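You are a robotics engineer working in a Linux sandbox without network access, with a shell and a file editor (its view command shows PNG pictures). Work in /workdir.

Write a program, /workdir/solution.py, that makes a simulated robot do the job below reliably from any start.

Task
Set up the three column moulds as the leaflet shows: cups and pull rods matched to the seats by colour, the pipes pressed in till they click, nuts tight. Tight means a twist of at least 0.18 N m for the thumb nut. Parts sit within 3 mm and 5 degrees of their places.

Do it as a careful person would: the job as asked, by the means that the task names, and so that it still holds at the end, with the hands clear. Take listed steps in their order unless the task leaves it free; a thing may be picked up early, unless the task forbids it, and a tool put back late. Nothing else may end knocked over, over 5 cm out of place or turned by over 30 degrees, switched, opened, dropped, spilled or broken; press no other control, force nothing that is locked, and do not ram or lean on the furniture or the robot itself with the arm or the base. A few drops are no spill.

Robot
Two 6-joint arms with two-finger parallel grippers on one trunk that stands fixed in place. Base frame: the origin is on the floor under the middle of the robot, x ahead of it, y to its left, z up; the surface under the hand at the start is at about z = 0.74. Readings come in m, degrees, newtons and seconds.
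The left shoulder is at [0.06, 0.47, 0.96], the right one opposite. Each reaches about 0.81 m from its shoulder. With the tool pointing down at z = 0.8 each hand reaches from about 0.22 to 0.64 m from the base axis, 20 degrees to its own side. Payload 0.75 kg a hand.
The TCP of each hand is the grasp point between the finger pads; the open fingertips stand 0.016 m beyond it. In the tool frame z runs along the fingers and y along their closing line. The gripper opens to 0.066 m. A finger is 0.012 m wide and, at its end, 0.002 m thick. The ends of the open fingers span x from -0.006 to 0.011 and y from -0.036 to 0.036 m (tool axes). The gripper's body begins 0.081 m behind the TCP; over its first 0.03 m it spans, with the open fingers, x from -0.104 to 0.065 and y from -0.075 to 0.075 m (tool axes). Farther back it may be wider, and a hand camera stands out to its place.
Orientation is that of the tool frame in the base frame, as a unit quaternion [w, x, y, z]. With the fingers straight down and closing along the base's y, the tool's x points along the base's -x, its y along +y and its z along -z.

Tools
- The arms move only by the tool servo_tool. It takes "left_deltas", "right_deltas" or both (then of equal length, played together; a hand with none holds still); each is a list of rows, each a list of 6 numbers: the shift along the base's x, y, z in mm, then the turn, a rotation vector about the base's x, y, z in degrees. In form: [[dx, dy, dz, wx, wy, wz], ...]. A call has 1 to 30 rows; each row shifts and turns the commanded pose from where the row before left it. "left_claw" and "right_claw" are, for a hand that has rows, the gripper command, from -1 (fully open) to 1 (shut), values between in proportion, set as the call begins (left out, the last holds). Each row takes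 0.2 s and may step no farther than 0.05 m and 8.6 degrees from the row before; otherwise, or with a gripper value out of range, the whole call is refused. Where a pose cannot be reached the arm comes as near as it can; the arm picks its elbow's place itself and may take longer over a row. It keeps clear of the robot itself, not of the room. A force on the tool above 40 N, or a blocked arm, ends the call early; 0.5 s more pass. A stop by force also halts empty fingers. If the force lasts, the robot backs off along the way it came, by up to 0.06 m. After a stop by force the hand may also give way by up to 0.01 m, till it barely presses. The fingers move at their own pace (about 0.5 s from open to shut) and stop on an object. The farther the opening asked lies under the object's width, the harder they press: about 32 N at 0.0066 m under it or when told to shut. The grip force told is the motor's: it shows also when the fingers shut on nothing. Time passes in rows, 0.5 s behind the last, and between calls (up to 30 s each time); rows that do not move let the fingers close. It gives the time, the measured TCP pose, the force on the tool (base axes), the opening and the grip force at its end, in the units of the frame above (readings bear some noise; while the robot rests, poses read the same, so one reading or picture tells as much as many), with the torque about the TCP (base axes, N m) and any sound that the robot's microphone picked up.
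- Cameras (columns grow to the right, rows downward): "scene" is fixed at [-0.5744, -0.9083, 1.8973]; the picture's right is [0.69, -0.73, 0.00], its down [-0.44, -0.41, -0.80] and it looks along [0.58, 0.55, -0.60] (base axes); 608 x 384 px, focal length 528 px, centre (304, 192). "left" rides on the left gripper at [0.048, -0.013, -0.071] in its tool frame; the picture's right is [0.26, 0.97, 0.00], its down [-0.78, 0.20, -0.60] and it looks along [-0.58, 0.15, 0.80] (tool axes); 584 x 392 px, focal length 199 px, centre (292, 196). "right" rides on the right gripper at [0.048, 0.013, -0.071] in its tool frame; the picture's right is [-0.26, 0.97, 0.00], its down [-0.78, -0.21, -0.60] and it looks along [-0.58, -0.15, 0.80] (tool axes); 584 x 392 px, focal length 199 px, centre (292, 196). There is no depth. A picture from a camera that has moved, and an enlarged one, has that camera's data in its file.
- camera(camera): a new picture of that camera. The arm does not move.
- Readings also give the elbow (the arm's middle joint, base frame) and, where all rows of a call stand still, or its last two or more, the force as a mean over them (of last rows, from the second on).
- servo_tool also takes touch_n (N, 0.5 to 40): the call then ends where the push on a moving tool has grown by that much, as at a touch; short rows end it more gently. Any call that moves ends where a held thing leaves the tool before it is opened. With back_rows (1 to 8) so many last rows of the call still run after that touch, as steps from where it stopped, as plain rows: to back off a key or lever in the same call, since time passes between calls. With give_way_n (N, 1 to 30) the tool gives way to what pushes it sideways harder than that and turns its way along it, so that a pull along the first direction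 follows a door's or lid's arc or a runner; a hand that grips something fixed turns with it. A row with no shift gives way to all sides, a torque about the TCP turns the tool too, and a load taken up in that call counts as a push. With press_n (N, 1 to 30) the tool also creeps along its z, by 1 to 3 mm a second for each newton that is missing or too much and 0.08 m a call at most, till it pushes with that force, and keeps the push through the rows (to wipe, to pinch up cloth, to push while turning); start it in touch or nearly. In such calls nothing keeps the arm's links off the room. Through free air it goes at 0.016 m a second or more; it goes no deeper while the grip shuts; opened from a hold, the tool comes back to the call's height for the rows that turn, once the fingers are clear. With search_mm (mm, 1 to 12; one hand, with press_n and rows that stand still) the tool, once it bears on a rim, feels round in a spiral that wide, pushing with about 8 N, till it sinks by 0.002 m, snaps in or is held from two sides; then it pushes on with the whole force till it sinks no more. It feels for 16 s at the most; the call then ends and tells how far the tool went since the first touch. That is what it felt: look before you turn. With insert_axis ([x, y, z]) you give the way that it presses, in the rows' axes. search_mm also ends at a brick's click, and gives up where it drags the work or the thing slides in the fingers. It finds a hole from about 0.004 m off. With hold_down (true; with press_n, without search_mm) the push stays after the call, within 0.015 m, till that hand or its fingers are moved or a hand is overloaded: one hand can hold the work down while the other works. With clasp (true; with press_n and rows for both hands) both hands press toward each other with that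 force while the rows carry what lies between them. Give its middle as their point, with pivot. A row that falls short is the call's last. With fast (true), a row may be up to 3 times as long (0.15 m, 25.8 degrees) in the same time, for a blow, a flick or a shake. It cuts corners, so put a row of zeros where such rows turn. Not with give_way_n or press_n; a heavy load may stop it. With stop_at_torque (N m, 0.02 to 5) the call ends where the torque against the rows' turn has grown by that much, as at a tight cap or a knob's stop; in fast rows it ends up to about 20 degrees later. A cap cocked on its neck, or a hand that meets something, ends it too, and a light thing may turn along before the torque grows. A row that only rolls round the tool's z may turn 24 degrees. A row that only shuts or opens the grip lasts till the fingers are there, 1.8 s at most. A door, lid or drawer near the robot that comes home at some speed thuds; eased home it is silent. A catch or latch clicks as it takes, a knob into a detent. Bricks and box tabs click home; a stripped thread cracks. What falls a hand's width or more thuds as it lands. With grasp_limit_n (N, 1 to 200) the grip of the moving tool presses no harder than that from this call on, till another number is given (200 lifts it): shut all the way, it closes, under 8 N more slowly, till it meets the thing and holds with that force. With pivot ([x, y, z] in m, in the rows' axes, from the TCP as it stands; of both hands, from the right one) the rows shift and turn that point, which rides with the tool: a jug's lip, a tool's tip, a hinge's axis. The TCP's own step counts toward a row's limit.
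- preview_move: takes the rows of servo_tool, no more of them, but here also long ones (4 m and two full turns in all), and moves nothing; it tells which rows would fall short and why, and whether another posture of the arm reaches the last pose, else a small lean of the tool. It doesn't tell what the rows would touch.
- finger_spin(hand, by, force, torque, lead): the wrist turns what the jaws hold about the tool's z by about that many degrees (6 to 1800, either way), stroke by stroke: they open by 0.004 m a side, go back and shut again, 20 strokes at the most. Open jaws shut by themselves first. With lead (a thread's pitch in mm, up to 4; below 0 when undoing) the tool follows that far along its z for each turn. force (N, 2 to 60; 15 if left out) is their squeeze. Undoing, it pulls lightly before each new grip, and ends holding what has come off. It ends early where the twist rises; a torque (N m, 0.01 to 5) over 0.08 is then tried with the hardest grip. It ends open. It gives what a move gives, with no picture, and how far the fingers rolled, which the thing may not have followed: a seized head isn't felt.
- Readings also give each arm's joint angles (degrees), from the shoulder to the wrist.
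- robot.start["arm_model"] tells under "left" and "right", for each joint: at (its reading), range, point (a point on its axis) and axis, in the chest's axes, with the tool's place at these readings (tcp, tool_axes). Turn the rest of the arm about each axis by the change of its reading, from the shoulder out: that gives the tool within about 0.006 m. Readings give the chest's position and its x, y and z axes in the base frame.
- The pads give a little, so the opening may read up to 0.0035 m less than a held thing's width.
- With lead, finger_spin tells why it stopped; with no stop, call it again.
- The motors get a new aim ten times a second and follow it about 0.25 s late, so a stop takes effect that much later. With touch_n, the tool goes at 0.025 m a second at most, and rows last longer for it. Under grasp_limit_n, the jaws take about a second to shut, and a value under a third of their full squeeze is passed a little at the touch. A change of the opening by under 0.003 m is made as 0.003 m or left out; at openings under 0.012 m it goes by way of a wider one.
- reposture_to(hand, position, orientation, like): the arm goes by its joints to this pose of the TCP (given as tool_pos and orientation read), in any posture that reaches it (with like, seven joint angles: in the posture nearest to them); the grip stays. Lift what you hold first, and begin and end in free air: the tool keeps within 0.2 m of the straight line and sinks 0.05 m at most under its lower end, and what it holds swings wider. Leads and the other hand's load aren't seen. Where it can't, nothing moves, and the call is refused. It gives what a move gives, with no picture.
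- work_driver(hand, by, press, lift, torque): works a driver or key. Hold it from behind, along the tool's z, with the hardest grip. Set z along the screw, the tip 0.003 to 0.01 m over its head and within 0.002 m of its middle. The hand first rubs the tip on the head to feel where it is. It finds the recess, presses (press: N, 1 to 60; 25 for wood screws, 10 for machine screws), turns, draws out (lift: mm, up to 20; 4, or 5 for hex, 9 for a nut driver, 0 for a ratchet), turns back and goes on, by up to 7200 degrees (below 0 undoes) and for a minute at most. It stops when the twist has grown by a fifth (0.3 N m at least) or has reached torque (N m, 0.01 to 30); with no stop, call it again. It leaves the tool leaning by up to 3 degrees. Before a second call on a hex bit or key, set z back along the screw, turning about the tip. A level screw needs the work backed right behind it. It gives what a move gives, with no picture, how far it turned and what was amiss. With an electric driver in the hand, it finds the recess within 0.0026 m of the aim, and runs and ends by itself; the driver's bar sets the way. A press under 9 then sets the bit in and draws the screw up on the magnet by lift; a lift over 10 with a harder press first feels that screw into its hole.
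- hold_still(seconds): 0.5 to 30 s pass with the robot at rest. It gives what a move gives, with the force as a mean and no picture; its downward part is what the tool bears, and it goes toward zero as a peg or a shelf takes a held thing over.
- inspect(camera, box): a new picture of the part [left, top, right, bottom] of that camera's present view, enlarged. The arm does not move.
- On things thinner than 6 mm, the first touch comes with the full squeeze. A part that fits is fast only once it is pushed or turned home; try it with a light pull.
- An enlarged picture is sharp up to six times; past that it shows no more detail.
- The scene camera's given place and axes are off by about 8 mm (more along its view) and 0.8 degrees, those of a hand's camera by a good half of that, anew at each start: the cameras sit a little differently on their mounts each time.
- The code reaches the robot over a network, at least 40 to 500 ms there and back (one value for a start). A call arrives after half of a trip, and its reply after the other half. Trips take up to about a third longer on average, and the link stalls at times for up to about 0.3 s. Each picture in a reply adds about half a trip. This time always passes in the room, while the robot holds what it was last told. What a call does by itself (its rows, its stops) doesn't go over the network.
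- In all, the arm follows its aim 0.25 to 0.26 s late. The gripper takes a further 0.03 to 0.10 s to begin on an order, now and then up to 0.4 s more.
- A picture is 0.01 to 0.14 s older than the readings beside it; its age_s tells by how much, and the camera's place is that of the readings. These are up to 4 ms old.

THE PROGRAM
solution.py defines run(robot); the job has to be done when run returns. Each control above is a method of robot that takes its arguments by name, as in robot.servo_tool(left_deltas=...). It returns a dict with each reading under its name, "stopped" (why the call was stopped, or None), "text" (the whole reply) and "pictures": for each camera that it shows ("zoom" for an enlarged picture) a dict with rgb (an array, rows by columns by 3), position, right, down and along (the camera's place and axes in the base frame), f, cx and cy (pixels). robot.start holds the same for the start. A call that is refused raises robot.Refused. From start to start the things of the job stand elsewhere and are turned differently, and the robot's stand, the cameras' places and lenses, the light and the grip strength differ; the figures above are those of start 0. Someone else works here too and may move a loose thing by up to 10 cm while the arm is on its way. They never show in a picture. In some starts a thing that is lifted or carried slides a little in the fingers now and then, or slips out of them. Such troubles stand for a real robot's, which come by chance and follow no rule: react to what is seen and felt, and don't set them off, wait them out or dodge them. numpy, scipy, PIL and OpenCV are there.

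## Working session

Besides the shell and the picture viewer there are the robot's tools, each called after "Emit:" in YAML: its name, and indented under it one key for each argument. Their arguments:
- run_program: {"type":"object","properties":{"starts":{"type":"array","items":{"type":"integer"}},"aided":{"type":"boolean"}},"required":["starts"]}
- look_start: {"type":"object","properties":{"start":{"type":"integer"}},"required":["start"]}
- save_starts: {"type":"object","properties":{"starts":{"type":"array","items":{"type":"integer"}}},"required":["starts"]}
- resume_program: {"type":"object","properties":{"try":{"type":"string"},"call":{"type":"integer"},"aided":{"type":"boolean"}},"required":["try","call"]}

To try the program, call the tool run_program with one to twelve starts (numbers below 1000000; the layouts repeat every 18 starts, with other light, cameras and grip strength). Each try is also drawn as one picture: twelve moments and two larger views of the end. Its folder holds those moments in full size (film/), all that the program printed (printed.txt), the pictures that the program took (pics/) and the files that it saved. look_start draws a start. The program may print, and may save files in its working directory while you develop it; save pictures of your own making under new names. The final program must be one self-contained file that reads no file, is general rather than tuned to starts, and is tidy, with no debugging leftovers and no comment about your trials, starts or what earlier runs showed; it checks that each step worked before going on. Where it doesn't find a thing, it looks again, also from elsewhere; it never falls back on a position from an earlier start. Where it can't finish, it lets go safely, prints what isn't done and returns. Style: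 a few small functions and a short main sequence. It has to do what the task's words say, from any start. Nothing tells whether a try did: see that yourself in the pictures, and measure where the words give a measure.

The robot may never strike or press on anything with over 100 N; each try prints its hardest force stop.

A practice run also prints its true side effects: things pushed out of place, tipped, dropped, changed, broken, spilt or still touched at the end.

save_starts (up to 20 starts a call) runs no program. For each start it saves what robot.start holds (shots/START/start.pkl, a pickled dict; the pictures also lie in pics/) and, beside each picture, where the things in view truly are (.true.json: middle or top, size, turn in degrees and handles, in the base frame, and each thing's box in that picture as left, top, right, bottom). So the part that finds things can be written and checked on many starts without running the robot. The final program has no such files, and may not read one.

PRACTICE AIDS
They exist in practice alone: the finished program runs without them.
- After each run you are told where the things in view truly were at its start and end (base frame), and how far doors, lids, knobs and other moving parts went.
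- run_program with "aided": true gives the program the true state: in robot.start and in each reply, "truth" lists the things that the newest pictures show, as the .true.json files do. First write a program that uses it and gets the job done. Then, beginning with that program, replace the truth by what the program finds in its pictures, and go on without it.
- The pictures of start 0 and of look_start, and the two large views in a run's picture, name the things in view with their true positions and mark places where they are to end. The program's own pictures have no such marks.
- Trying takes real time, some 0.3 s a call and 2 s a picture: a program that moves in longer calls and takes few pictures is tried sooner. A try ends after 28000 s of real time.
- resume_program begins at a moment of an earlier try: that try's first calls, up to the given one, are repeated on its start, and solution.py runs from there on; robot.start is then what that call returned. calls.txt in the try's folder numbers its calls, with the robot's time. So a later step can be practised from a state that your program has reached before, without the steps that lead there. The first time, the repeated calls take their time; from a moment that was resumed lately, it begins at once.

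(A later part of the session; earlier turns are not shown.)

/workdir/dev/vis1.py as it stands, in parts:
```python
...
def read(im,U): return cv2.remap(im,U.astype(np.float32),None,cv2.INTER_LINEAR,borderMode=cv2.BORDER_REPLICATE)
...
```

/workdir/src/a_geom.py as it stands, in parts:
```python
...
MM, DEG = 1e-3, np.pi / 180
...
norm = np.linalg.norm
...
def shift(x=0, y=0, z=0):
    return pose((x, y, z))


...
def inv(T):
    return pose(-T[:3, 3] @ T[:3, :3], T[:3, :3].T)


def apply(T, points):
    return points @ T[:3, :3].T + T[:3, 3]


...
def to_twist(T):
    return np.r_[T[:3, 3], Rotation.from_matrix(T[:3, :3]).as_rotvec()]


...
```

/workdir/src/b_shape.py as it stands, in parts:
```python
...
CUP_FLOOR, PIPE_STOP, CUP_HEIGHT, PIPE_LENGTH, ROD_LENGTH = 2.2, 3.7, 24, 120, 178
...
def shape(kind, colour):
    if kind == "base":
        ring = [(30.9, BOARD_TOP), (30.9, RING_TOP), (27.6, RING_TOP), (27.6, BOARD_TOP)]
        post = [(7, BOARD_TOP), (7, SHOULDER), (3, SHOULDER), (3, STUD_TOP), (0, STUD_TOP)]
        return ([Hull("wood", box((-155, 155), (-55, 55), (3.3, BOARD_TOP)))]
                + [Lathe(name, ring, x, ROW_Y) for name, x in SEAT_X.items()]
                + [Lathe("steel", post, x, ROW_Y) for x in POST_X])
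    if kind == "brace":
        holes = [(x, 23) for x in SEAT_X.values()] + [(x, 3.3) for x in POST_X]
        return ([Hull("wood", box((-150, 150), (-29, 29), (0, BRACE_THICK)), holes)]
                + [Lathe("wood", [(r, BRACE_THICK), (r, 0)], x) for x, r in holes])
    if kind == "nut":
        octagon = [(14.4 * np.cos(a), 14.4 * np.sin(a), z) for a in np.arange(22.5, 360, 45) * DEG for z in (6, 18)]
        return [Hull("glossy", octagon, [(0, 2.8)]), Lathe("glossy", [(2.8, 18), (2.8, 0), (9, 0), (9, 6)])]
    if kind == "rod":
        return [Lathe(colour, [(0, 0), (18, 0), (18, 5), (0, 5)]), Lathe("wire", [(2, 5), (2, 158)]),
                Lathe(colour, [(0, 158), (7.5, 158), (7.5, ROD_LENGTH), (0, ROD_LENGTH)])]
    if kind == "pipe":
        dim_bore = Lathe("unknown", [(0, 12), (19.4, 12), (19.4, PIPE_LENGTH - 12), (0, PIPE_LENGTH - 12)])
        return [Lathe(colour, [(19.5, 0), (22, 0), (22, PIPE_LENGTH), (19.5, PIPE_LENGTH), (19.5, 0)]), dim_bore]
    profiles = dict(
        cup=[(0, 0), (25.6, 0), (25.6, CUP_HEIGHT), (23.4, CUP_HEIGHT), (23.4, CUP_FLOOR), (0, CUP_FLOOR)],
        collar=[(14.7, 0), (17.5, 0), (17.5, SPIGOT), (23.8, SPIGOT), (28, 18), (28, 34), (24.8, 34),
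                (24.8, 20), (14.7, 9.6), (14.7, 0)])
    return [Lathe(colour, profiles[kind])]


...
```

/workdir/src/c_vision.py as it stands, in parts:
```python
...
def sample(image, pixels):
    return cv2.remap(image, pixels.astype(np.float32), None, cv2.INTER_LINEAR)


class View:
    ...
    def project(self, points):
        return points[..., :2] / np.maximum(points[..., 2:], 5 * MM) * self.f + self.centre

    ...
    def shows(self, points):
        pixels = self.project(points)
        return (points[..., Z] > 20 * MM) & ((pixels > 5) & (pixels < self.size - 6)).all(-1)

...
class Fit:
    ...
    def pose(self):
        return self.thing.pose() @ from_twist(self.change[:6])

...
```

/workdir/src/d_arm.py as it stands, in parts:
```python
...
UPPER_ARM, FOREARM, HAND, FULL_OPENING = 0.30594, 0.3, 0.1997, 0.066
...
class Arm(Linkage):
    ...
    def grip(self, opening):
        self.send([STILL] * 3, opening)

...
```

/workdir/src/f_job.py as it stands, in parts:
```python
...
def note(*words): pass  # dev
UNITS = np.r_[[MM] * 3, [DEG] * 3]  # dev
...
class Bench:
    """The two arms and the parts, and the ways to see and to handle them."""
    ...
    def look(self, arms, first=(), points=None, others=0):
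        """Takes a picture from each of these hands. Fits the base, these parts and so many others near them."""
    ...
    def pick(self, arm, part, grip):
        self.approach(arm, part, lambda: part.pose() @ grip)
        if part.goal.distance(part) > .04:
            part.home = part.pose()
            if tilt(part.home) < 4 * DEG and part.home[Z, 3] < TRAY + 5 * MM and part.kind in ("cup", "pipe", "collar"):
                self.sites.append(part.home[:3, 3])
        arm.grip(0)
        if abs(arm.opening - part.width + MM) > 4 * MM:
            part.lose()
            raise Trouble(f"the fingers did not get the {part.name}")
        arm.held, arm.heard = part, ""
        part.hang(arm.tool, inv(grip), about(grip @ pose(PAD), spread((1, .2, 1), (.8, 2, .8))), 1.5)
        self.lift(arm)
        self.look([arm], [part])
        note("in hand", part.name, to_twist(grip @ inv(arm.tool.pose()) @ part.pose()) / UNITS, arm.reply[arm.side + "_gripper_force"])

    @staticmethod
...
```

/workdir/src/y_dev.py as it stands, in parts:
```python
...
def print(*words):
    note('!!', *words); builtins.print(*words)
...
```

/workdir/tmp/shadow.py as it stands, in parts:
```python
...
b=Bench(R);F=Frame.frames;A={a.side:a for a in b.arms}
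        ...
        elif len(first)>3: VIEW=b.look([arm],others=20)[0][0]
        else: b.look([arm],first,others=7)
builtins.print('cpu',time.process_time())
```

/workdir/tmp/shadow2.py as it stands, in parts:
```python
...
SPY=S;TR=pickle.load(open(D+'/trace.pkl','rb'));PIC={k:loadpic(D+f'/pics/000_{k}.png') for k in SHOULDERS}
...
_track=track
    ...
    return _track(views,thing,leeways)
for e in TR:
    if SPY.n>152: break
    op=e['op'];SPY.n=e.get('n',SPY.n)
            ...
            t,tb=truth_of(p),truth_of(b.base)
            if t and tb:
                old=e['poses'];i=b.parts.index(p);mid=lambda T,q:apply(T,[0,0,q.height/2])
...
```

```bash
cd /workdir; sed -e "s/^builtins.print('cpu'.*//" tmp/shadow.py > tmp/shadow2.py; python3 - <<'E'
s=open('/workdir/tmp/shadow2.py').read()
s=s.replace("for e in TR:\n","""_track=track;ROWS=[]
def track(views,thing,leeways=()):
    f=_track(views,thing,leeways)
    if thing.kind==sys.argv[2] and f.quality>.5:
        for v in views:
            T=inv(v.camera.pose())@thing.pose();z=thing.height;c=apply(T,np.array([0,0,z]))
            if v.f/c[2]>3500 and v.shows(c):
                rs=np.arange(*eval(sys.argv[3]),.1);a=np.linspace(0,2*np.pi,72,endpoint=False)
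                P=np.stack([np.outer(np.cos(a),rs),np.outer(np.sin(a),rs),np.full((72,len(rs)),z/MM)],-1)*MM
                im=sample(v.tone,v.project(apply(T,P)))[...,0];ROWS.append(im);prof=np.median(im,0);d=np.diff(prof)
                builtins.print(SPY.n,'%.2f'%f.quality,'scale %.1f'%(v.f/c[2]/1000),'up %.2f down %.2f'%(rs[d.argmax()]+.05,rs[d.argmin()]+.05),' '.join('%.0f'%(10*(p-prof.min())) for p in prof[::3]))
    return f
for e in TR:
    if SPY.n>260: break
""").replace("if t and tb:","if 0:")
open('/workdir/tmp/shadow2.py','w').write(s)
E
python3 tmp/shadow2.py 022_start3 pipe 17,24 2>&1 | tail -22 | cut -c1-200 & python3 tmp/shadow2.py 022_start13 pipe 17,24 2>&1 | tail -22 | cut -c1-200 > tmp/o.txt; wait; cat tmp/o.txt
```

```text
134 0.69 scale 4.7 up 19.55 down 21.75 0 0 0 0 1 1 1 2 2 4 5 4 4 5 5 5 3 2 2 2 2 2 2 2
137 0.75 scale 4.9 up 19.45 down 21.75 0 0 0 1 1 1 1 2 2 4 5 5 5 6 5 5 3 2 2 2 2 2 2 2
158 0.81 scale 4.8 up 18.95 down 22.05 0 0 1 1 2 2 2 5 6 7 8 8 8 8 8 8 6 3 2 3 3 2 2 2
176 0.66 scale 3.8 up 19.25 down 21.65 0 0 0 0 0 0 1 2 4 6 6 7 8 7 7 6 4 3 3 3 3 3 3 3
182 0.68 scale 4.0 up 19.55 down 21.45 0 0 0 1 1 1 1 2 3 6 7 8 7 7 6 5 3 3 3 3 3 3 3 3
196 0.72 scale 3.8 up 20.85 down 21.35 0 0 0 0 1 1 1 1 2 3 3 3 3 4 3 2 1 1 1 1 1 1 1 1
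199 0.70 scale 4.0 up 20.95 down 21.35 0 0 0 0 1 1 1 1 2 3 3 3 3 3 3 1 1 1 1 1 1 1 1 1
220 0.79 scale 4.0 up 19.05 down 22.15 0 0 1 1 1 1 2 3 4 5 5 5 6 6 6 5 4 3 1 1 1 0 0 0
235 0.71 scale 4.1 up 20.25 down 20.65 43 43 43 43 43 43 43 43 43 43 46 52 41 0 0 0 0 0 0 0 0 0 0 0
235 0.73 scale 6.6 up 20.05 down 21.85 2 2 2 3 3 4 4 5 5 5 7 9 10 10 9 8 5 0 0 0 0 0 0 0
238 0.79 scale 6.5 up 20.05 down 21.85 2 2 3 3 4 4 5 5 5 6 7 9 10 10 9 9 6 2 1 1 0 0 0 0
254 0.77 scale 6.2 up 19.85 down 21.95 0 1 1 2 2 3 4 4 4 5 8 8 8 8 8 6 5 1 1 1 1 1 1 1
125 0.67 scale 6.9 up 20.05 down 21.65 1 2 2 2 2 3 3 4 4 5 6 8 9 9 9 8 3 2 0 0 0 0 0 0
128 0.72 scale 6.9 up 20.05 down 21.55 1 1 2 2 2 3 3 4 4 5 6 8 9 9 9 7 3 1 0 0 0 0 0 0
139 0.71 scale 7.0 up 20.05 down 21.55 1 1 2 2 2 3 3 4 4 5 7 8 9 9 9 6 3 1 0 0 0 0 0 0
159 0.75 scale 6.6 up 19.95 down 21.45 0 0 1 2 2 3 3 3 4 4 7 8 9 9 8 6 5 4 3 3 3 3 3 3
170 0.63 scale 6.9 up 19.75 down 21.95 1 1 1 1 1 2 2 3 3 4 6 8 9 9 8 5 5 0 0 0 0 1 1 1
173 0.64 scale 6.9 up 19.65 down 21.95 1 1 1 2 2 2 2 3 3 5 6 8 9 9 9 6 5 0 0 0 1 1 1 1
188 0.70 scale 6.5 up 19.95 down 21.95 1 1 2 2 3 3 4 5 5 6 8 10 10 10 8 7 6 1 0 1 1 1 1 1
200 0.65 scale 4.0 up 20.95 down 22.75 0 0 0 1 1 1 1 2 2 3 3 3 4 4 4 4 4 3 3 3 2 2 2 2
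203 0.67 scale 4.1 up 19.55 down 23.35 0 0 0 0 1 1 1 2 2 2 3 3 3 3 4 4 3 3 3 2 2 2 2 2
222 0.77 scale 4.1 up 19.85 down 21.75 0 0 1 1 1 2 2 3 3 4 4 5 6 6 6 6 5 4 3 3 3 3 3 3
```

```bash
cd /workdir; sed -i 's/if SPY.n>260: break/if SPY.n>int(sys.argv[4]): break/' tmp/shadow2.py; python3 tmp/shadow2.py 022_start3 cup 21,28 100 2>&1 | tail -14 | cut -c1-200 & python3 tmp/shadow2.py 022_start13 collar 22,30.4 2000 2>&1 | tail -14 | cut -c1-200 > tmp/o.txt; wait; cat tmp/o.txt
```

```text
23 0.65 scale 4.5 up 24.25 down 23.85 0 0 0 0 1 1 1 1 2 2 2 3 3 3 3 4 4 4 4 4 4 4 5 5
26 0.59 scale 4.8 up 26.05 down 25.75 0 0 0 0 1 1 1 1 1 2 2 2 3 3 3 4 4 4 4 4 4 4 4 4
35 0.75 scale 5.0 up 23.55 down 25.65 0 0 0 0 0 1 1 2 2 4 5 5 5 5 5 5 4 4 4 4 4 4 4 4
57 0.64 scale 4.9 up 23.75 down 27.85 0 0 0 0 1 1 1 1 2 3 5 5 4 5 5 5 5 6 6 6 5 5 5 5
60 0.58 scale 5.3 up 23.95 down 26.85 0 0 1 1 1 1 1 1 2 3 5 5 5 5 5 5 5 5 5 5 4 4 4 4
67 0.63 scale 5.4 up 23.65 down 25.75 0 1 1 1 1 2 2 2 2 4 6 6 6 6 6 6 5 4 4 4 4 4 4 4
84 0.69 scale 4.4 up 23.45 down 25.55 0 0 0 1 1 1 1 1 3 6 8 8 8 8 8 7 5 5 6 6 6 6 7 7
87 0.64 scale 4.9 up 23.55 down 25.45 0 0 0 1 1 1 1 1 2 6 8 8 8 8 8 7 7 7 7 6 6 6 6 6
94 0.75 scale 5.2 up 23.55 down 24.15 0 0 1 1 1 1 2 2 3 6 8 8 8 8 8 8 8 8 8 8 8 8 8 8
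957 0.63 scale 3.6 up 23.45 down 28.25 0 1 1 2 4 5 7 8 9 11 12 13 13 13 13 13 13 13 13 12 11 10 9 8 7 7 7 6
960 0.61 scale 4.4 up 24.75 down 28.05 0 0 0 0 1 2 3 5 7 9 12 13 14 14 14 14 14 14 14 13 12 10 9 8 8 7 7 6
967 0.57 scale 4.3 up 24.85 down 27.85 0 0 0 1 2 3 4 6 7 9 12 13 13 13 13 13 13 13 13 13 10 8 7 7 6 7 6 6
976 0.62 scale 5.1 up 24.75 down 27.95 0 0 0 0 1 1 1 1 3 6 10 12 12 12 12 12 12 12 12 12 11 10 11 11 12 13 13 13
991 0.62 scale 5.3 up 24.85 down 27.75 0 0 0 0 0 0 0 0 0 2 9 11 11 11 11 11 10 10 10 10 11 11 11 11 11 11 11 11
994 0.62 scale 5.4 up 24.85 down 27.75 0 0 0 0 0 0 0 0 0 3 10 11 11 11 11 11 11 11 11 11 11 11 11 11 11 11 11 11
1001 0.55 scale 5.4 up 24.75 down 27.95 0 0 0 0 0 0 0 0 0 4 11 13 13 13 13 13 13 13 13 13 12 12 12 12 12 12 12 12
1014 0.65 scale 5.1 up 24.75 down 28.15 0 0 0 0 0 0 0 1 1 3 11 13 12 12 12 12 12 12 12 12 12 12 11 11 11 11 11 12
1026 0.57 scale 4.1 up 30.05 down 28.15 0 0 0 0 0 1 1 2 3 5 6 7 7 7 8 8 7 7 7 7 7 6 7 7 6 6 6 8
1029 0.57 scale 4.7 up 24.65 down 28.15 0 0 0 0 0 0 1 2 2 4 6 7 8 8 8 8 8 8 8 7 8 6 7 7 7 6 7 8
1034 0.54 scale 5.0 up 24.85 down 28.25 0 0 0 0 0 1 1 1 1 3 6 6 7 7 7 7 7 7 6 6 7 5 5 5 5 5 5 5
1043 0.62 scale 5.0 up 24.75 down 28.95 0 0 0 1 1 0 1 1 1 3 7 8 8 8 8 8 8 8 9 9 10 10 9 10 9 9 9 9
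```

```bash
cd /workdir; python3 - <<'E'
s=open('src/b_shape.py').read()
s=s.replace("(0, 12), (19.4, 12), (19.4, PIPE_LENGTH - 12)","(0, 12), (19.9, 12), (19.9, PIPE_LENGTH - 12)").replace("[(19.5, 0), (22, 0), (22, PIPE_LENGTH), (19.5, PIPE_LENGTH), (19.5, 0)]","[(20, 0), (22, 0), (22, PIPE_LENGTH), (20, PIPE_LENGTH), (20, 0)]").replace("(23.4, CUP_HEIGHT), (23.4, CUP_FLOOR)","(23.6, CUP_HEIGHT), (23.6, CUP_FLOOR)")
open('src/b_shape.py','w').write(s)
s=open('src/f_job.py').read()
s=s.replace("""        self.look([arm], [part])
        note("in hand", part.name, to_twist(grip @ inv(arm.tool.pose()) @ part.pose()) / UNITS, arm.reply[arm.side + "_gripper_force"])
""","""        note("in hand", part.name, arm.opening / MM, arm.reply[arm.side + "_gripper_force"])
""")
open('src/f_job.py','w').write(s)
s=open('tmp/shadow.py').read()
s=s.replace("        else: b.look([arm],first,others=7)","        elif not arm.held: b.look([arm],first,others=7)")
open('tmp/shadow.py','w').write(s)
E
./build y_dev.py; python3 tmp/shadow.py 022_start1 > tmp/s1.txt 2>&1 & (python3 tmp/shadow.py 022_start3 > tmp/s3.txt 2>&1); wait; cut -c1-150 tmp/s1.txt | head -40;  cut -c1-150 tmp/s3.txt | head -23
```

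```text
not found pipe
31 lined up pink cup new [-0.9 -0.1 -0.7] 0.2 old [-1.  -0.1 -0.8] 0.4 true tilt 0 0.61/[445, 136] swell [-0.1  0.1]
37 released pink cup new [-0.8 -0.1 -0.1] 0.2 old [-1.  -0.1 -0. ] 0.4 true tilt 0 0.78/[412, 187] swell [-0.   0.1]
58 lined up yellow cup new [-1.2  0.2 -0.4] 0.7 old [-0.8  0.5 -1. ] 0.1 true tilt 1 0.66/[439, 107] swell [-0.  -0.3]
64 released yellow cup new [-0.6  0.6  0. ] 0.1 old [-0.6  0.6  0. ] 0.3 true tilt 0 0.67/[466, 170] swell [0.  0.1]
88 lined up blue cup new [-0.6 -1.  -0.2] 0.4 old [-0.4 -1.1 -0.1] 0.2 true tilt 0 0.66/[433, 183] swell [-0.   0.2]
94 released blue cup new [ 0.   0.5 -0.2] 0.1 old [ 0.2  0.6 -0. ] 0.1 true tilt 0 0.73/[437, 181] swell [0. 0.]
116 released pipe new [-0.2  0.2 -0.1] 0.3 old [-0.3 -0.7 -0.5] 0.4 true tilt 0 0.68/[211, 194] swell [-0.   0.2]
160 lined up pipe new [-1.5 -1.5 -1.8] 0.5 old [-0.9 -1.8 -3. ] 0.4 true tilt 1 0.65/[178, 68] swell [-0.1  0.4]
171 released pipe new [-0.1 -0.5  5.1] 10.2 old [-3.3  5.2 -8.5] 1.9 true tilt 10 0.84/[347, 82] swell [0.  0.3]
cpu 35.314724984
31 lined up pink cup new [-0.6  1.5 -0.7] 1.0 old [-0.3  1.6 -0.8] 0.2 true tilt 1 0.60/[452, 139] swell [-0.  0.]
37 released pink cup new [-0.4  0.1 -0.1] 0.1 old [-0.1  0.1  0. ] 0.3 true tilt 0 0.75/[443, 191] swell [ 0. -0.]
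63 lined up yellow cup new [-1.4  0.3 -1.1] 0.2 old [-1.4  0.3 -1. ] 0.1 true tilt 0 0.60/[484, 205] swell [ 0. -0.]
69 released yellow cup new [-0.2 -0.  -0. ] 0.1 old [-0.1 -0.   0.1] 0.1 true tilt 0 0.65/[488, 193] swell [0. 0.]
90 lined up blue cup new [0.4 0.  0.5] 0.3 old [ 0.3 -0.1  0.5] 0.1 true tilt 0 0.64/[446, 178] swell [-0. -0.]
96 released blue cup new [ 0.1  0.4 -0.1] 0.0 old [-0.1  0.4 -0. ] 0.1 true tilt 0 0.75/[441, 176] swell [-0. -0.]
120 released pipe new [-0.5 -0.4 -0. ] 0.2 old [-0.3 -0.3 -0.3] 0.5 true tilt 0 0.66/[203, 179] swell [-0.   0.1]
146 lined up pipe new [-0.7  0.3  0.1] 0.4 old [-0.8  0.3 -0.2] 0.3 true tilt 0 0.75/[265, 150] swell [0.  0.2]
160 released pipe new [-0.2  0.6 -0.8] 0.0 old [-0.3  0.5 -0.7] 0.0 true tilt 0 0.78/[282, 191] swell [-0.1  0.2]
184 released pipe new [-0.9 -0.1 -0.3] 0.0 old [-0.5  0.2 -0.4] 0.1 true tilt 0 0.74/[261, 188] swell [0.1 0.2]
208 lined up pipe new [-0.9  0.6 -0.5] 0.3 old [-0.9  0.7 -0.4] 0.3 true tilt 0 0.69/[234, 128] swell [0.  0.1]
222 released pipe new [-0.1 -0.1 -0.6] 0.0 old [ 0.  -0.3 -0.4] 0.1 true tilt 0 0.76/[232, 161] swell [-0.   0.1]
243 lined up pipe new [ 0.2  0.7 -1.4] 2.5 old [-0.8 -1.2 -1.1] 0.3 true tilt 1 0.83/[176, 164] swell [-0.1  0.2]
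256 released pipe new [ 0.1  0.6 -1. ] 0.1 old [ 0.1  0.1 -0.8] 0.3 true tilt 0 0.86/[208, 189] swell [-0.1  0.2]
278 lined up brace new [-1.7  0.6 -1. ] 7.8 old [-1.7  0.5 -1.1] 7.7 true tilt 8 0.77/[425, 671] swell [-0.2 -0.3]
287 lined up brace new [-1.   0.1 -0.7] 0.2 old [-1.  -0.  -0.8] 0.2 true tilt 0 0.70/[261, 507] swell [-0.  -0.3]
292 lined up brace new [-1.   0.4 -0.7] 0.3 old [-1.   0.4 -0.9] 0.1 true tilt 0 0.68/[269, 517] swell [-0.  -0.3]
299 released brace new [-0.  -0.5 -0.3] 0.1 old [-0.1 -0.6 -0.4] 0.2 true tilt 0 0.75/[133, 425] swell [ 0.  -0.3]
323 lined up nut new [-2.1 -2.1 -0.2] 0.1 old [-1.8 -2.1 -0.2] 0.1 true tilt 1 0.75/[174, 95] swell [0.1 0.1]
334 lined up nut new [-2.  -1.4  0.2] 1.2 old [-2.  -1.2  0.3] 1.2 true tilt 0 0.76/[175, 92] swell [0.1 0.1]
340 released nut new [ 0.9 -0.1 -0.1] 0.5 old [-1.2 -0.5  0.3] 0.5 true tilt 0 0.44/[250, 134] swell [-0.   0.1]
363 lined up nut new [ 0.4 -0.4 -0.4] 0.5 old [ 0.7 -0.5 -0.2] 0.5 true tilt 0 0.80/[236, 34] swell [0.1 0.1]
369 released nut new [-0.3  0.1 -0.1] 0.3 old [-0.1 -0.1  0.1] 0.3 true tilt 0 0.88/[255, 65] swell [0.2 0.1]
```

```bash
cd /workdir; cat tmp/dt; cat tmp/det2.py | head -40; head -30 tmp/sh_022_start1/log.txt | grep found | cut -c1-100
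```

```text
#!/bin/bash
cd /workdir; ./build y_dev.py; (timeout 570 python3 tmp/det2.py 0 1 3 5 8 13 18 19 20 2>&1 | cut -c1-350 | head -30 > tmp/o1 & timeout 570 python3 tmp/det2.py 21 22 23 24 25 26 27 28 30 2>&1 | cut -c1-350 | head -30 > tmp/o2; wait; cat tmp/o1 tmp/o2)
# best true / best false merit per part name over the first four views; found parts are taken in as in a run
exec(open('/workdir/tmp/sets.py').read())
def note(*w): pass
_m=Fit.merit
def merit(self):
    m=_m(self)
    if self.quality:
        p=self.thing;c=self.coverage();d=dist(p,apply(self.pose(),[0,0,p.height/2]),truth)
        if not any(t.known and t.name==p.name and norm(t.middle()-apply(self.pose(),[0,0,p.height/2]))<.022 for t in b.parts):
            REC.append((p,d<(.045 if p.kind in ("base","brace") else .035),m*c,self.quality,c,getattr(self,'share',1),VI))
    return m
Fit.merit=merit
for st in map(int,sys.argv[1:]):
    b,views,truth=load(st);REC=[];t0=time.time()
    for VI,(side,p) in enumerate(views[:6]):
        view=show(b,side,p);lost=[p for p in b.parts if not p.known]
        for part in lost:
            if (b.base.known or part is b.base) and not [t for t in lost[:lost.index(part)] if t.name==part.name and not t.known]: spot(view,part,False,FOUND)
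    out=[]
    for p in b.parts:
        tr=max([r[2:] for r in REC if r[0] is p and r[1]]+[(0,0,0,0,0)]);fa=max([r[2:] for r in REC if r[0] is p and not r[1]]+[(0,0,0,0,0)])
        if tr[0]<.52: out.append('%s%s T%.2f(q%.2f c%.2f s%.2f v%d)'%('' if p.known else 'MISS ',p.name,*tr))
        if fa[0]>.42: out.append('%s FALSE%.2f(q%.2f c%.2f s%.2f v%d)'%(p.name,*fa))
    print(st,min(6,len(views)),'; '.join(out if b.base.known else out[:2]),'%.0fs'%(time.time()-t0))
found base 0.76 [ 518.  -120.9  803.5] 0.01
found brace 0.79 [ 461.5 -352.5  749.6] 0.24
found pink cup 0.89 [374.8 -79.4 756.5] 0.59
found yellow cup 0.81 [ 373.6 -159.5  756.2] 0.12
found blue cup 0.91 [375.9   0.2 756.5] 0.36
found collar 0.71 [565.3 106.4 761. ] 0.41
found collar 0.73 [472.9 111.5 761.1] 0.31
found collar 0.46 [380.5 116.3 761.3] 0.45
found blue rod 0.76 [ 459.9 -433.3  833.1] 0.25
found nut 0.79 [ 310.9 -186.5  753.5] 15.11
found nut 0.76 [ 396.2 -233.8  753.1] 1.9
found pink rod 0.67 [ 573.3 -431.3  833. ] 0.12
found yellow rod 0.68 [ 352.7 -430.7  833.6] 0.21
found pipe 0.71 [565.  190.1 803.8] 0.2
found pipe 0.9 [382.1 199.5 802.7] 0.41
```

```bash
cd /workdir; time tmp/dt 2>&1 | cut -c1-200 | head -40
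```

```text
0 3 MISS pipe T0.27(q0.64 c0.42 s1.15 v2); MISS pipe T0.00(q0.00 c0.00 s0.00 v0) 24s
1 2 pipe T0.49(q0.72 c0.68 s1.09 v0); MISS pipe T0.36(q0.80 c0.45 s1.15 v0); MISS pipe T0.00(q0.00 c0.00 s0.00 v0); blue rod T0.51(q0.71 c0.72 s2.50 v0) 21s
3 6  19s
5 4  25s
8 6 pink rod T0.48(q0.71 c0.67 s2.50 v0) 22s
13 5 nut T0.49(q0.49 c1.00 s1.15 v0) 21s
18 4 MISS pink cup T0.46(q0.71 c0.65 s2.48 v0); MISS pipe T0.00(q0.00 c0.00 s0.00 v0) 33s
19 4  20s
20 4 MISS pipe T0.00(q0.00 c0.00 s0.00 v0); pink rod T0.49(q0.78 c0.63 s2.50 v1) 27s
21 4 brace FALSE0.46(q0.57 c0.81 s1.00 v0); MISS pink rod T0.47(q0.68 c0.68 s2.46 v1) 30s
22 4 MISS pipe T0.00(q0.00 c0.00 s0.00 v0); MISS pink rod T0.35(q0.51 c0.69 s2.50 v1); blue rod T0.00(q0.00 c0.00 s0.00 v0); blue rod FALSE0.73(q0.73 c1.00 s2.26 v1) 25s
23 4 MISS brace T0.00(q0.00 c0.00 s0.00 v0); MISS pink rod T0.00(q0.00 c0.00 s0.00 v0); MISS yellow rod T0.00(q0.00 c0.00 s0.00 v0); MISS blue rod T0.00(q0.00 c0.00 s0.00 v0); MISS nut T0.35(q0.44 c0.
24 4 pipe T0.49(q0.59 c0.83 s1.12 v2); MISS pipe T0.46(q0.65 c0.70 s1.14 v3); MISS pink rod T0.25(q0.57 c0.43 s2.50 v1); MISS blue rod T0.37(q0.62 c0.59 s2.49 v1) 25s
25 4 brace FALSE0.44(q0.59 c0.75 s1.00 v0); MISS pipe T0.00(q0.00 c0.00 s0.00 v0) 19s
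26 4 base T0.51(q0.79 c0.65 s1.00 v0); pink rod T0.48(q0.71 c0.67 s2.50 v0); MISS nut T0.36(q0.39 c0.93 s1.00 v0) 28s
27 4 collar T0.51(q0.74 c1.00 s0.83 v2); pink rod T0.49(q0.73 c0.67 s2.48 v1) 20s
28 4 brace FALSE0.43(q0.48 c0.89 s1.00 v0); MISS pipe T0.00(q0.00 c0.00 s0.00 v0); pink rod T0.48(q0.67 c0.72 s2.48 v1) 23s
30 4 brace FALSE0.49(q0.61 c0.81 s1.00 v0); MISS pipe T0.00(q0.00 c0.00 s0.00 v0) 20s
real	3m53.891s
user	7m22.924s
sys	0m1.013s
```

```bash
cd /workdir; cat > src/y_scen.py <<'E'
# ---- development only: rehearsals of the recovery steps
START = int(os.getcwd().split('start')[-1]) if 'start' in os.getcwd() else -1
DROPS = {14: ['cup', 'collar'], 10: ['rod'], 12: ['nut', 'brace']}.get(START, [])
SKIP = [1] * (START == 7)
_travel = Bench.travel
def travel(self, arm, T, opening=None):
    if arm.held and arm.held.kind in DROPS and norm((T - arm.tool.pose())[:2, 3]) > .05 and sys._getframe(2).f_code.co_name == 'take_to':
        DROPS.remove(arm.held.kind); note('!! rehearsed drop', arm.held.name)
        _travel(self, arm, shift(*(T - arm.tool.pose())[:3, 3] * (.4, .4, .6)) @ arm.tool.pose())
        arm.grip(FULL_OPENING); arm.grip(0)
    return _travel(self, arm, T, opening)
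Bench.travel = travel
_press = press
def press(arm, point):
    if SKIP: SKIP.pop(); note('!! press left out'); return
    return _press(arm, point)
E
./build y_dev.py y_scen.py; cat tmp/mk; timeout 300 python3 tmp/mock.py 7 2>&1 | tail -5 | cut -c1-200; free -m; cat tmp/mem.log | tail -3; ls runs | tail -5; df -h /workdir | tail -1
```

```text
#!/bin/bash
cd /workdir; ./build y_dev.py && (timeout 550 python3 tmp/mock.py 0 1 2 3 4 5 6 7 8 2>&1 | cut -c1-330 | head -20 > tmp/o1 & timeout 550 python3 tmp/mock.py 9 10 11 12 13 14 15 16 17 2>&1 | cut -c1-330| head -20 > tmp/o2; wait; cat tmp/o1 tmp/o2)
The three moulds are set up.
7  cu:r24(1) cu:r12(0) cu:r12(0) pi:l24R(5) pi:r0(0) pi:l12R(5) pi:r12(0) pi:l-36(6) GAP3(3,25) br:r0(2) nu:l24(4) [l24/45(4)] nu:r0(1) [r0/90(-2)] ro:r-36(4) ro:r-36(2) ro:r24(1) co:r36(3) co:l12R(7)
               total        used        free      shared  buff/cache   available
Mem:            3984         331        3203          13         675        3652
Swap:              0           0           0
13944  0.3 /process_api --firecracker-init --addr 0.0.0.0:2024 --max-ws-buffer-size 32768 --block-lo
 4184  0.0 sh -c while true; do date +%T; free -m | sed -n 2p; ps -eo rss,pcpu,cmd --sort=-rss | hea
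022_start0
022_start1
022_start13
022_start3
022_start8
/dev/vda        252G  2.8G   79G   4% /
```

```bash
cd /workdir; ./build y_dev.py; cat tmp/shadow.py > tmp/shadow2.py; echo "
import resource;builtins.print('mem',resource.getrusage(0).ru_maxrss/1000)" >> tmp/shadow2.py; python3 tmp/shadow2.py 022_start13 > tmp/s13.txt 2>&1; grep -v "nut at" tmp/s13.txt | cut -c1-150 | tail -32; ps aux | grep -c "while true"; ./build y_dev.py y_scen.py
```

```text
708 lined up pink rod new [ 1.6 -0.3  1.3] 2.0 old [ 2.4 -3.7 -0.6] 0.3 true tilt 2 0.70/[105, 193] swell [-0.2 -0.2]
714 lined up pink rod new [ 1.7 -0.4  0.3] 2.0 old [ 2.5 -4.1 -1.8] 0.2 true tilt 2 0.71/[105, 194] swell [-0.2 -0.1]
725 lined up pink rod new [2.1 0.1 0.3] 2.4 old [ 3.  -3.4 -1.7] 0.6 true tilt 2 0.72/[104, 197] swell [-0.3 -0.1]
736 lined up pink rod new [ 1.5 -0.8  0.9] 2.0 old [ 2.4 -4.6 -1.2] 0.3 true tilt 2 0.71/[105, 194] swell [-0.3 -0.1]
747 lined up pink rod new [1.1 0.2 0.8] 1.8 old [ 2.1 -3.8 -1.2] 0.2 true tilt 2 0.73/[105, 193] swell [-0.3 -0.2]
758 lined up pink rod new [ 1.6 -0.2  1.2] 2.4 old [ 2.7 -4.2 -1. ] 0.6 true tilt 2 0.74/[105, 196] swell [-0.2 -0.2]
769 released pink rod new [-2.8 -4.1  0.5] 2.3 old [-4.1 -1.5  0.5] 1.6 true tilt 0 0.46/[106, 36] swell [0. 0.]
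794 lined up pink rod new [1.8 0.2 0.7] 2.0 old [ 2.   2.  -1.4] 0.2 true tilt 2 0.71/[105, 184] swell [-0.2 -0.2]
805 lined up pink rod new [1.9 0.7 0.3] 1.0 old [ 1.8  2.  -1.8] 0.8 true tilt 1 0.71/[105, 179] swell [-0.3 -0.1]
809 lined up pink rod new [ 0.3 -0.7  0.7] 1.6 old [ 0.9  1.3 -1.6] 0.6 true tilt 2 0.72/[105, 181] swell [-0.2 -0.2]
820 lined up pink rod new [2.1 0.3 1.2] 2.3 old [ 3.2  2.4 -1.2] 0.2 true tilt 3 0.70/[105, 183] swell [-0.2 -0.1]
831 lined up pink rod new [2.  0.1 0.9] 1.7 old [ 2.8  1.9 -1.5] 0.5 true tilt 2 0.71/[105, 191] swell [-0.2 -0.1]
842 lined up pink rod new [ 2.1 -0.   0.2] 2.1 old [ 3.2  2.  -2. ] 0.3 true tilt 2 0.70/[104, 188] swell [-0.2 -0.1]
847 lined up pink rod new [1.2 0.9 1.1] 0.9 old [ 1.1 -1.5  0.4] 0.3 true tilt 1 0.73/[104, 186] swell [-0.2 -0.1]
855 released pink rod new [ 1.6  0.3 -0.1] 0.9 old [ 1.  -0.6 -1.1] 0.5 true tilt 0 0.58/[59, 59] swell [-0.  0.]
877 lined up yellow rod new [ 1.8 -0.4  0.5] 0.6 old [ 1.2 -0.8  0.2] 0.4 true tilt 1 0.54/[156, 194] swell [-0.1 -0. ]
885 released yellow rod new [ 1.6  0.  -0.1] 1.2 old [ 2.2 -0.2 -0.1] 2.0 true tilt 0 0.47/[46, 61] swell [ 0.1 -0. ]
906 lined up yellow rod new [ 0.9 -0.5  0.8] 0.4 old [ 0.  -0.7  0.3] 0.3 true tilt 0 0.56/[155, 193] swell [-0.1 -0.1]
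914 released yellow rod new [ 1.2 -0.1 -0.1] 0.8 old [ 1.3  0.2 -1. ] 1.1 true tilt 0 0.48/[48, 61] swell [0.1 0. ]
936 lined up blue rod new [ 0.8 -0.1  0.9] 0.1 old [0.1 0.1 0.4] 0.1 true tilt 0 0.59/[184, 186] swell [-0.  -0.1]
944 released blue rod new [ 0.9 -0.5 -0.8] 0.6 old [0.4 0.  0.1] 0.9 true tilt 0 0.51/[43, 62] swell [0.1 0.1]
966 lined up collar new [1.6 1.3 0.3] 0.5 old [ 1.3  1.7 -0.1] 0.6 true tilt 1 0.58/[522, 321] swell [ 0. -0.]
972 lined up collar new [0.7 1.  0.1] 0.1 old [ 0.8  1.4 -0.1] 0.2 true tilt 0 0.59/[442, 327] swell [0.1 0. ]
978 released collar new [-0.6 -0.2  0.1] 0.1 old [-0.7  0.1 -0.1] 0.0 true tilt 0 0.62/[491, 315] swell [-0.1  0. ]
1000 lined up collar new [0.4 0.7 0.5] 0.1 old [-0.1  0.6 -0. ] 0.1 true tilt 0 0.62/[577, 305] swell [-0.1 -0.1]
1010 lined up collar new [-0.4  0.4  0.6] 0.6 old [-0.6  0.4  0.3] 0.6 true tilt 1 0.56/[499, 228] swell [-0.1 -0.1]
1016 released collar new [ 0.4 -0.2  0.1] 0.2 old [ 0.2 -0.6 -0.1] 0.2 true tilt 0 0.65/[530, 303] swell [-0.  -0.1]
1033 lined up collar new [ 0.5 -0.3  1.5] 0.6 old [-0.  -0.9  1.2] 0.5 true tilt 0 0.57/[531, 269] swell [-0.1 -0.1]
1039 lined up collar new [0.7 0.  0.3] 0.3 old [ 0.2 -0.3 -0.1] 0.3 true tilt 0 0.53/[471, 228] swell [-0.1 -0.1]
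1045 released collar new [ 1.4 -0.3  0.1] 0.2 old [ 1.1 -0.5 -0.2] 0.3 true tilt 0 0.62/[437, 262] swell [-0.2  0. ]
cpu 106.28745142
mem 267.408
2
```

```bash
cd /workdir; ./build y_dev.py y_scen.py
```

```text
(no output)
```

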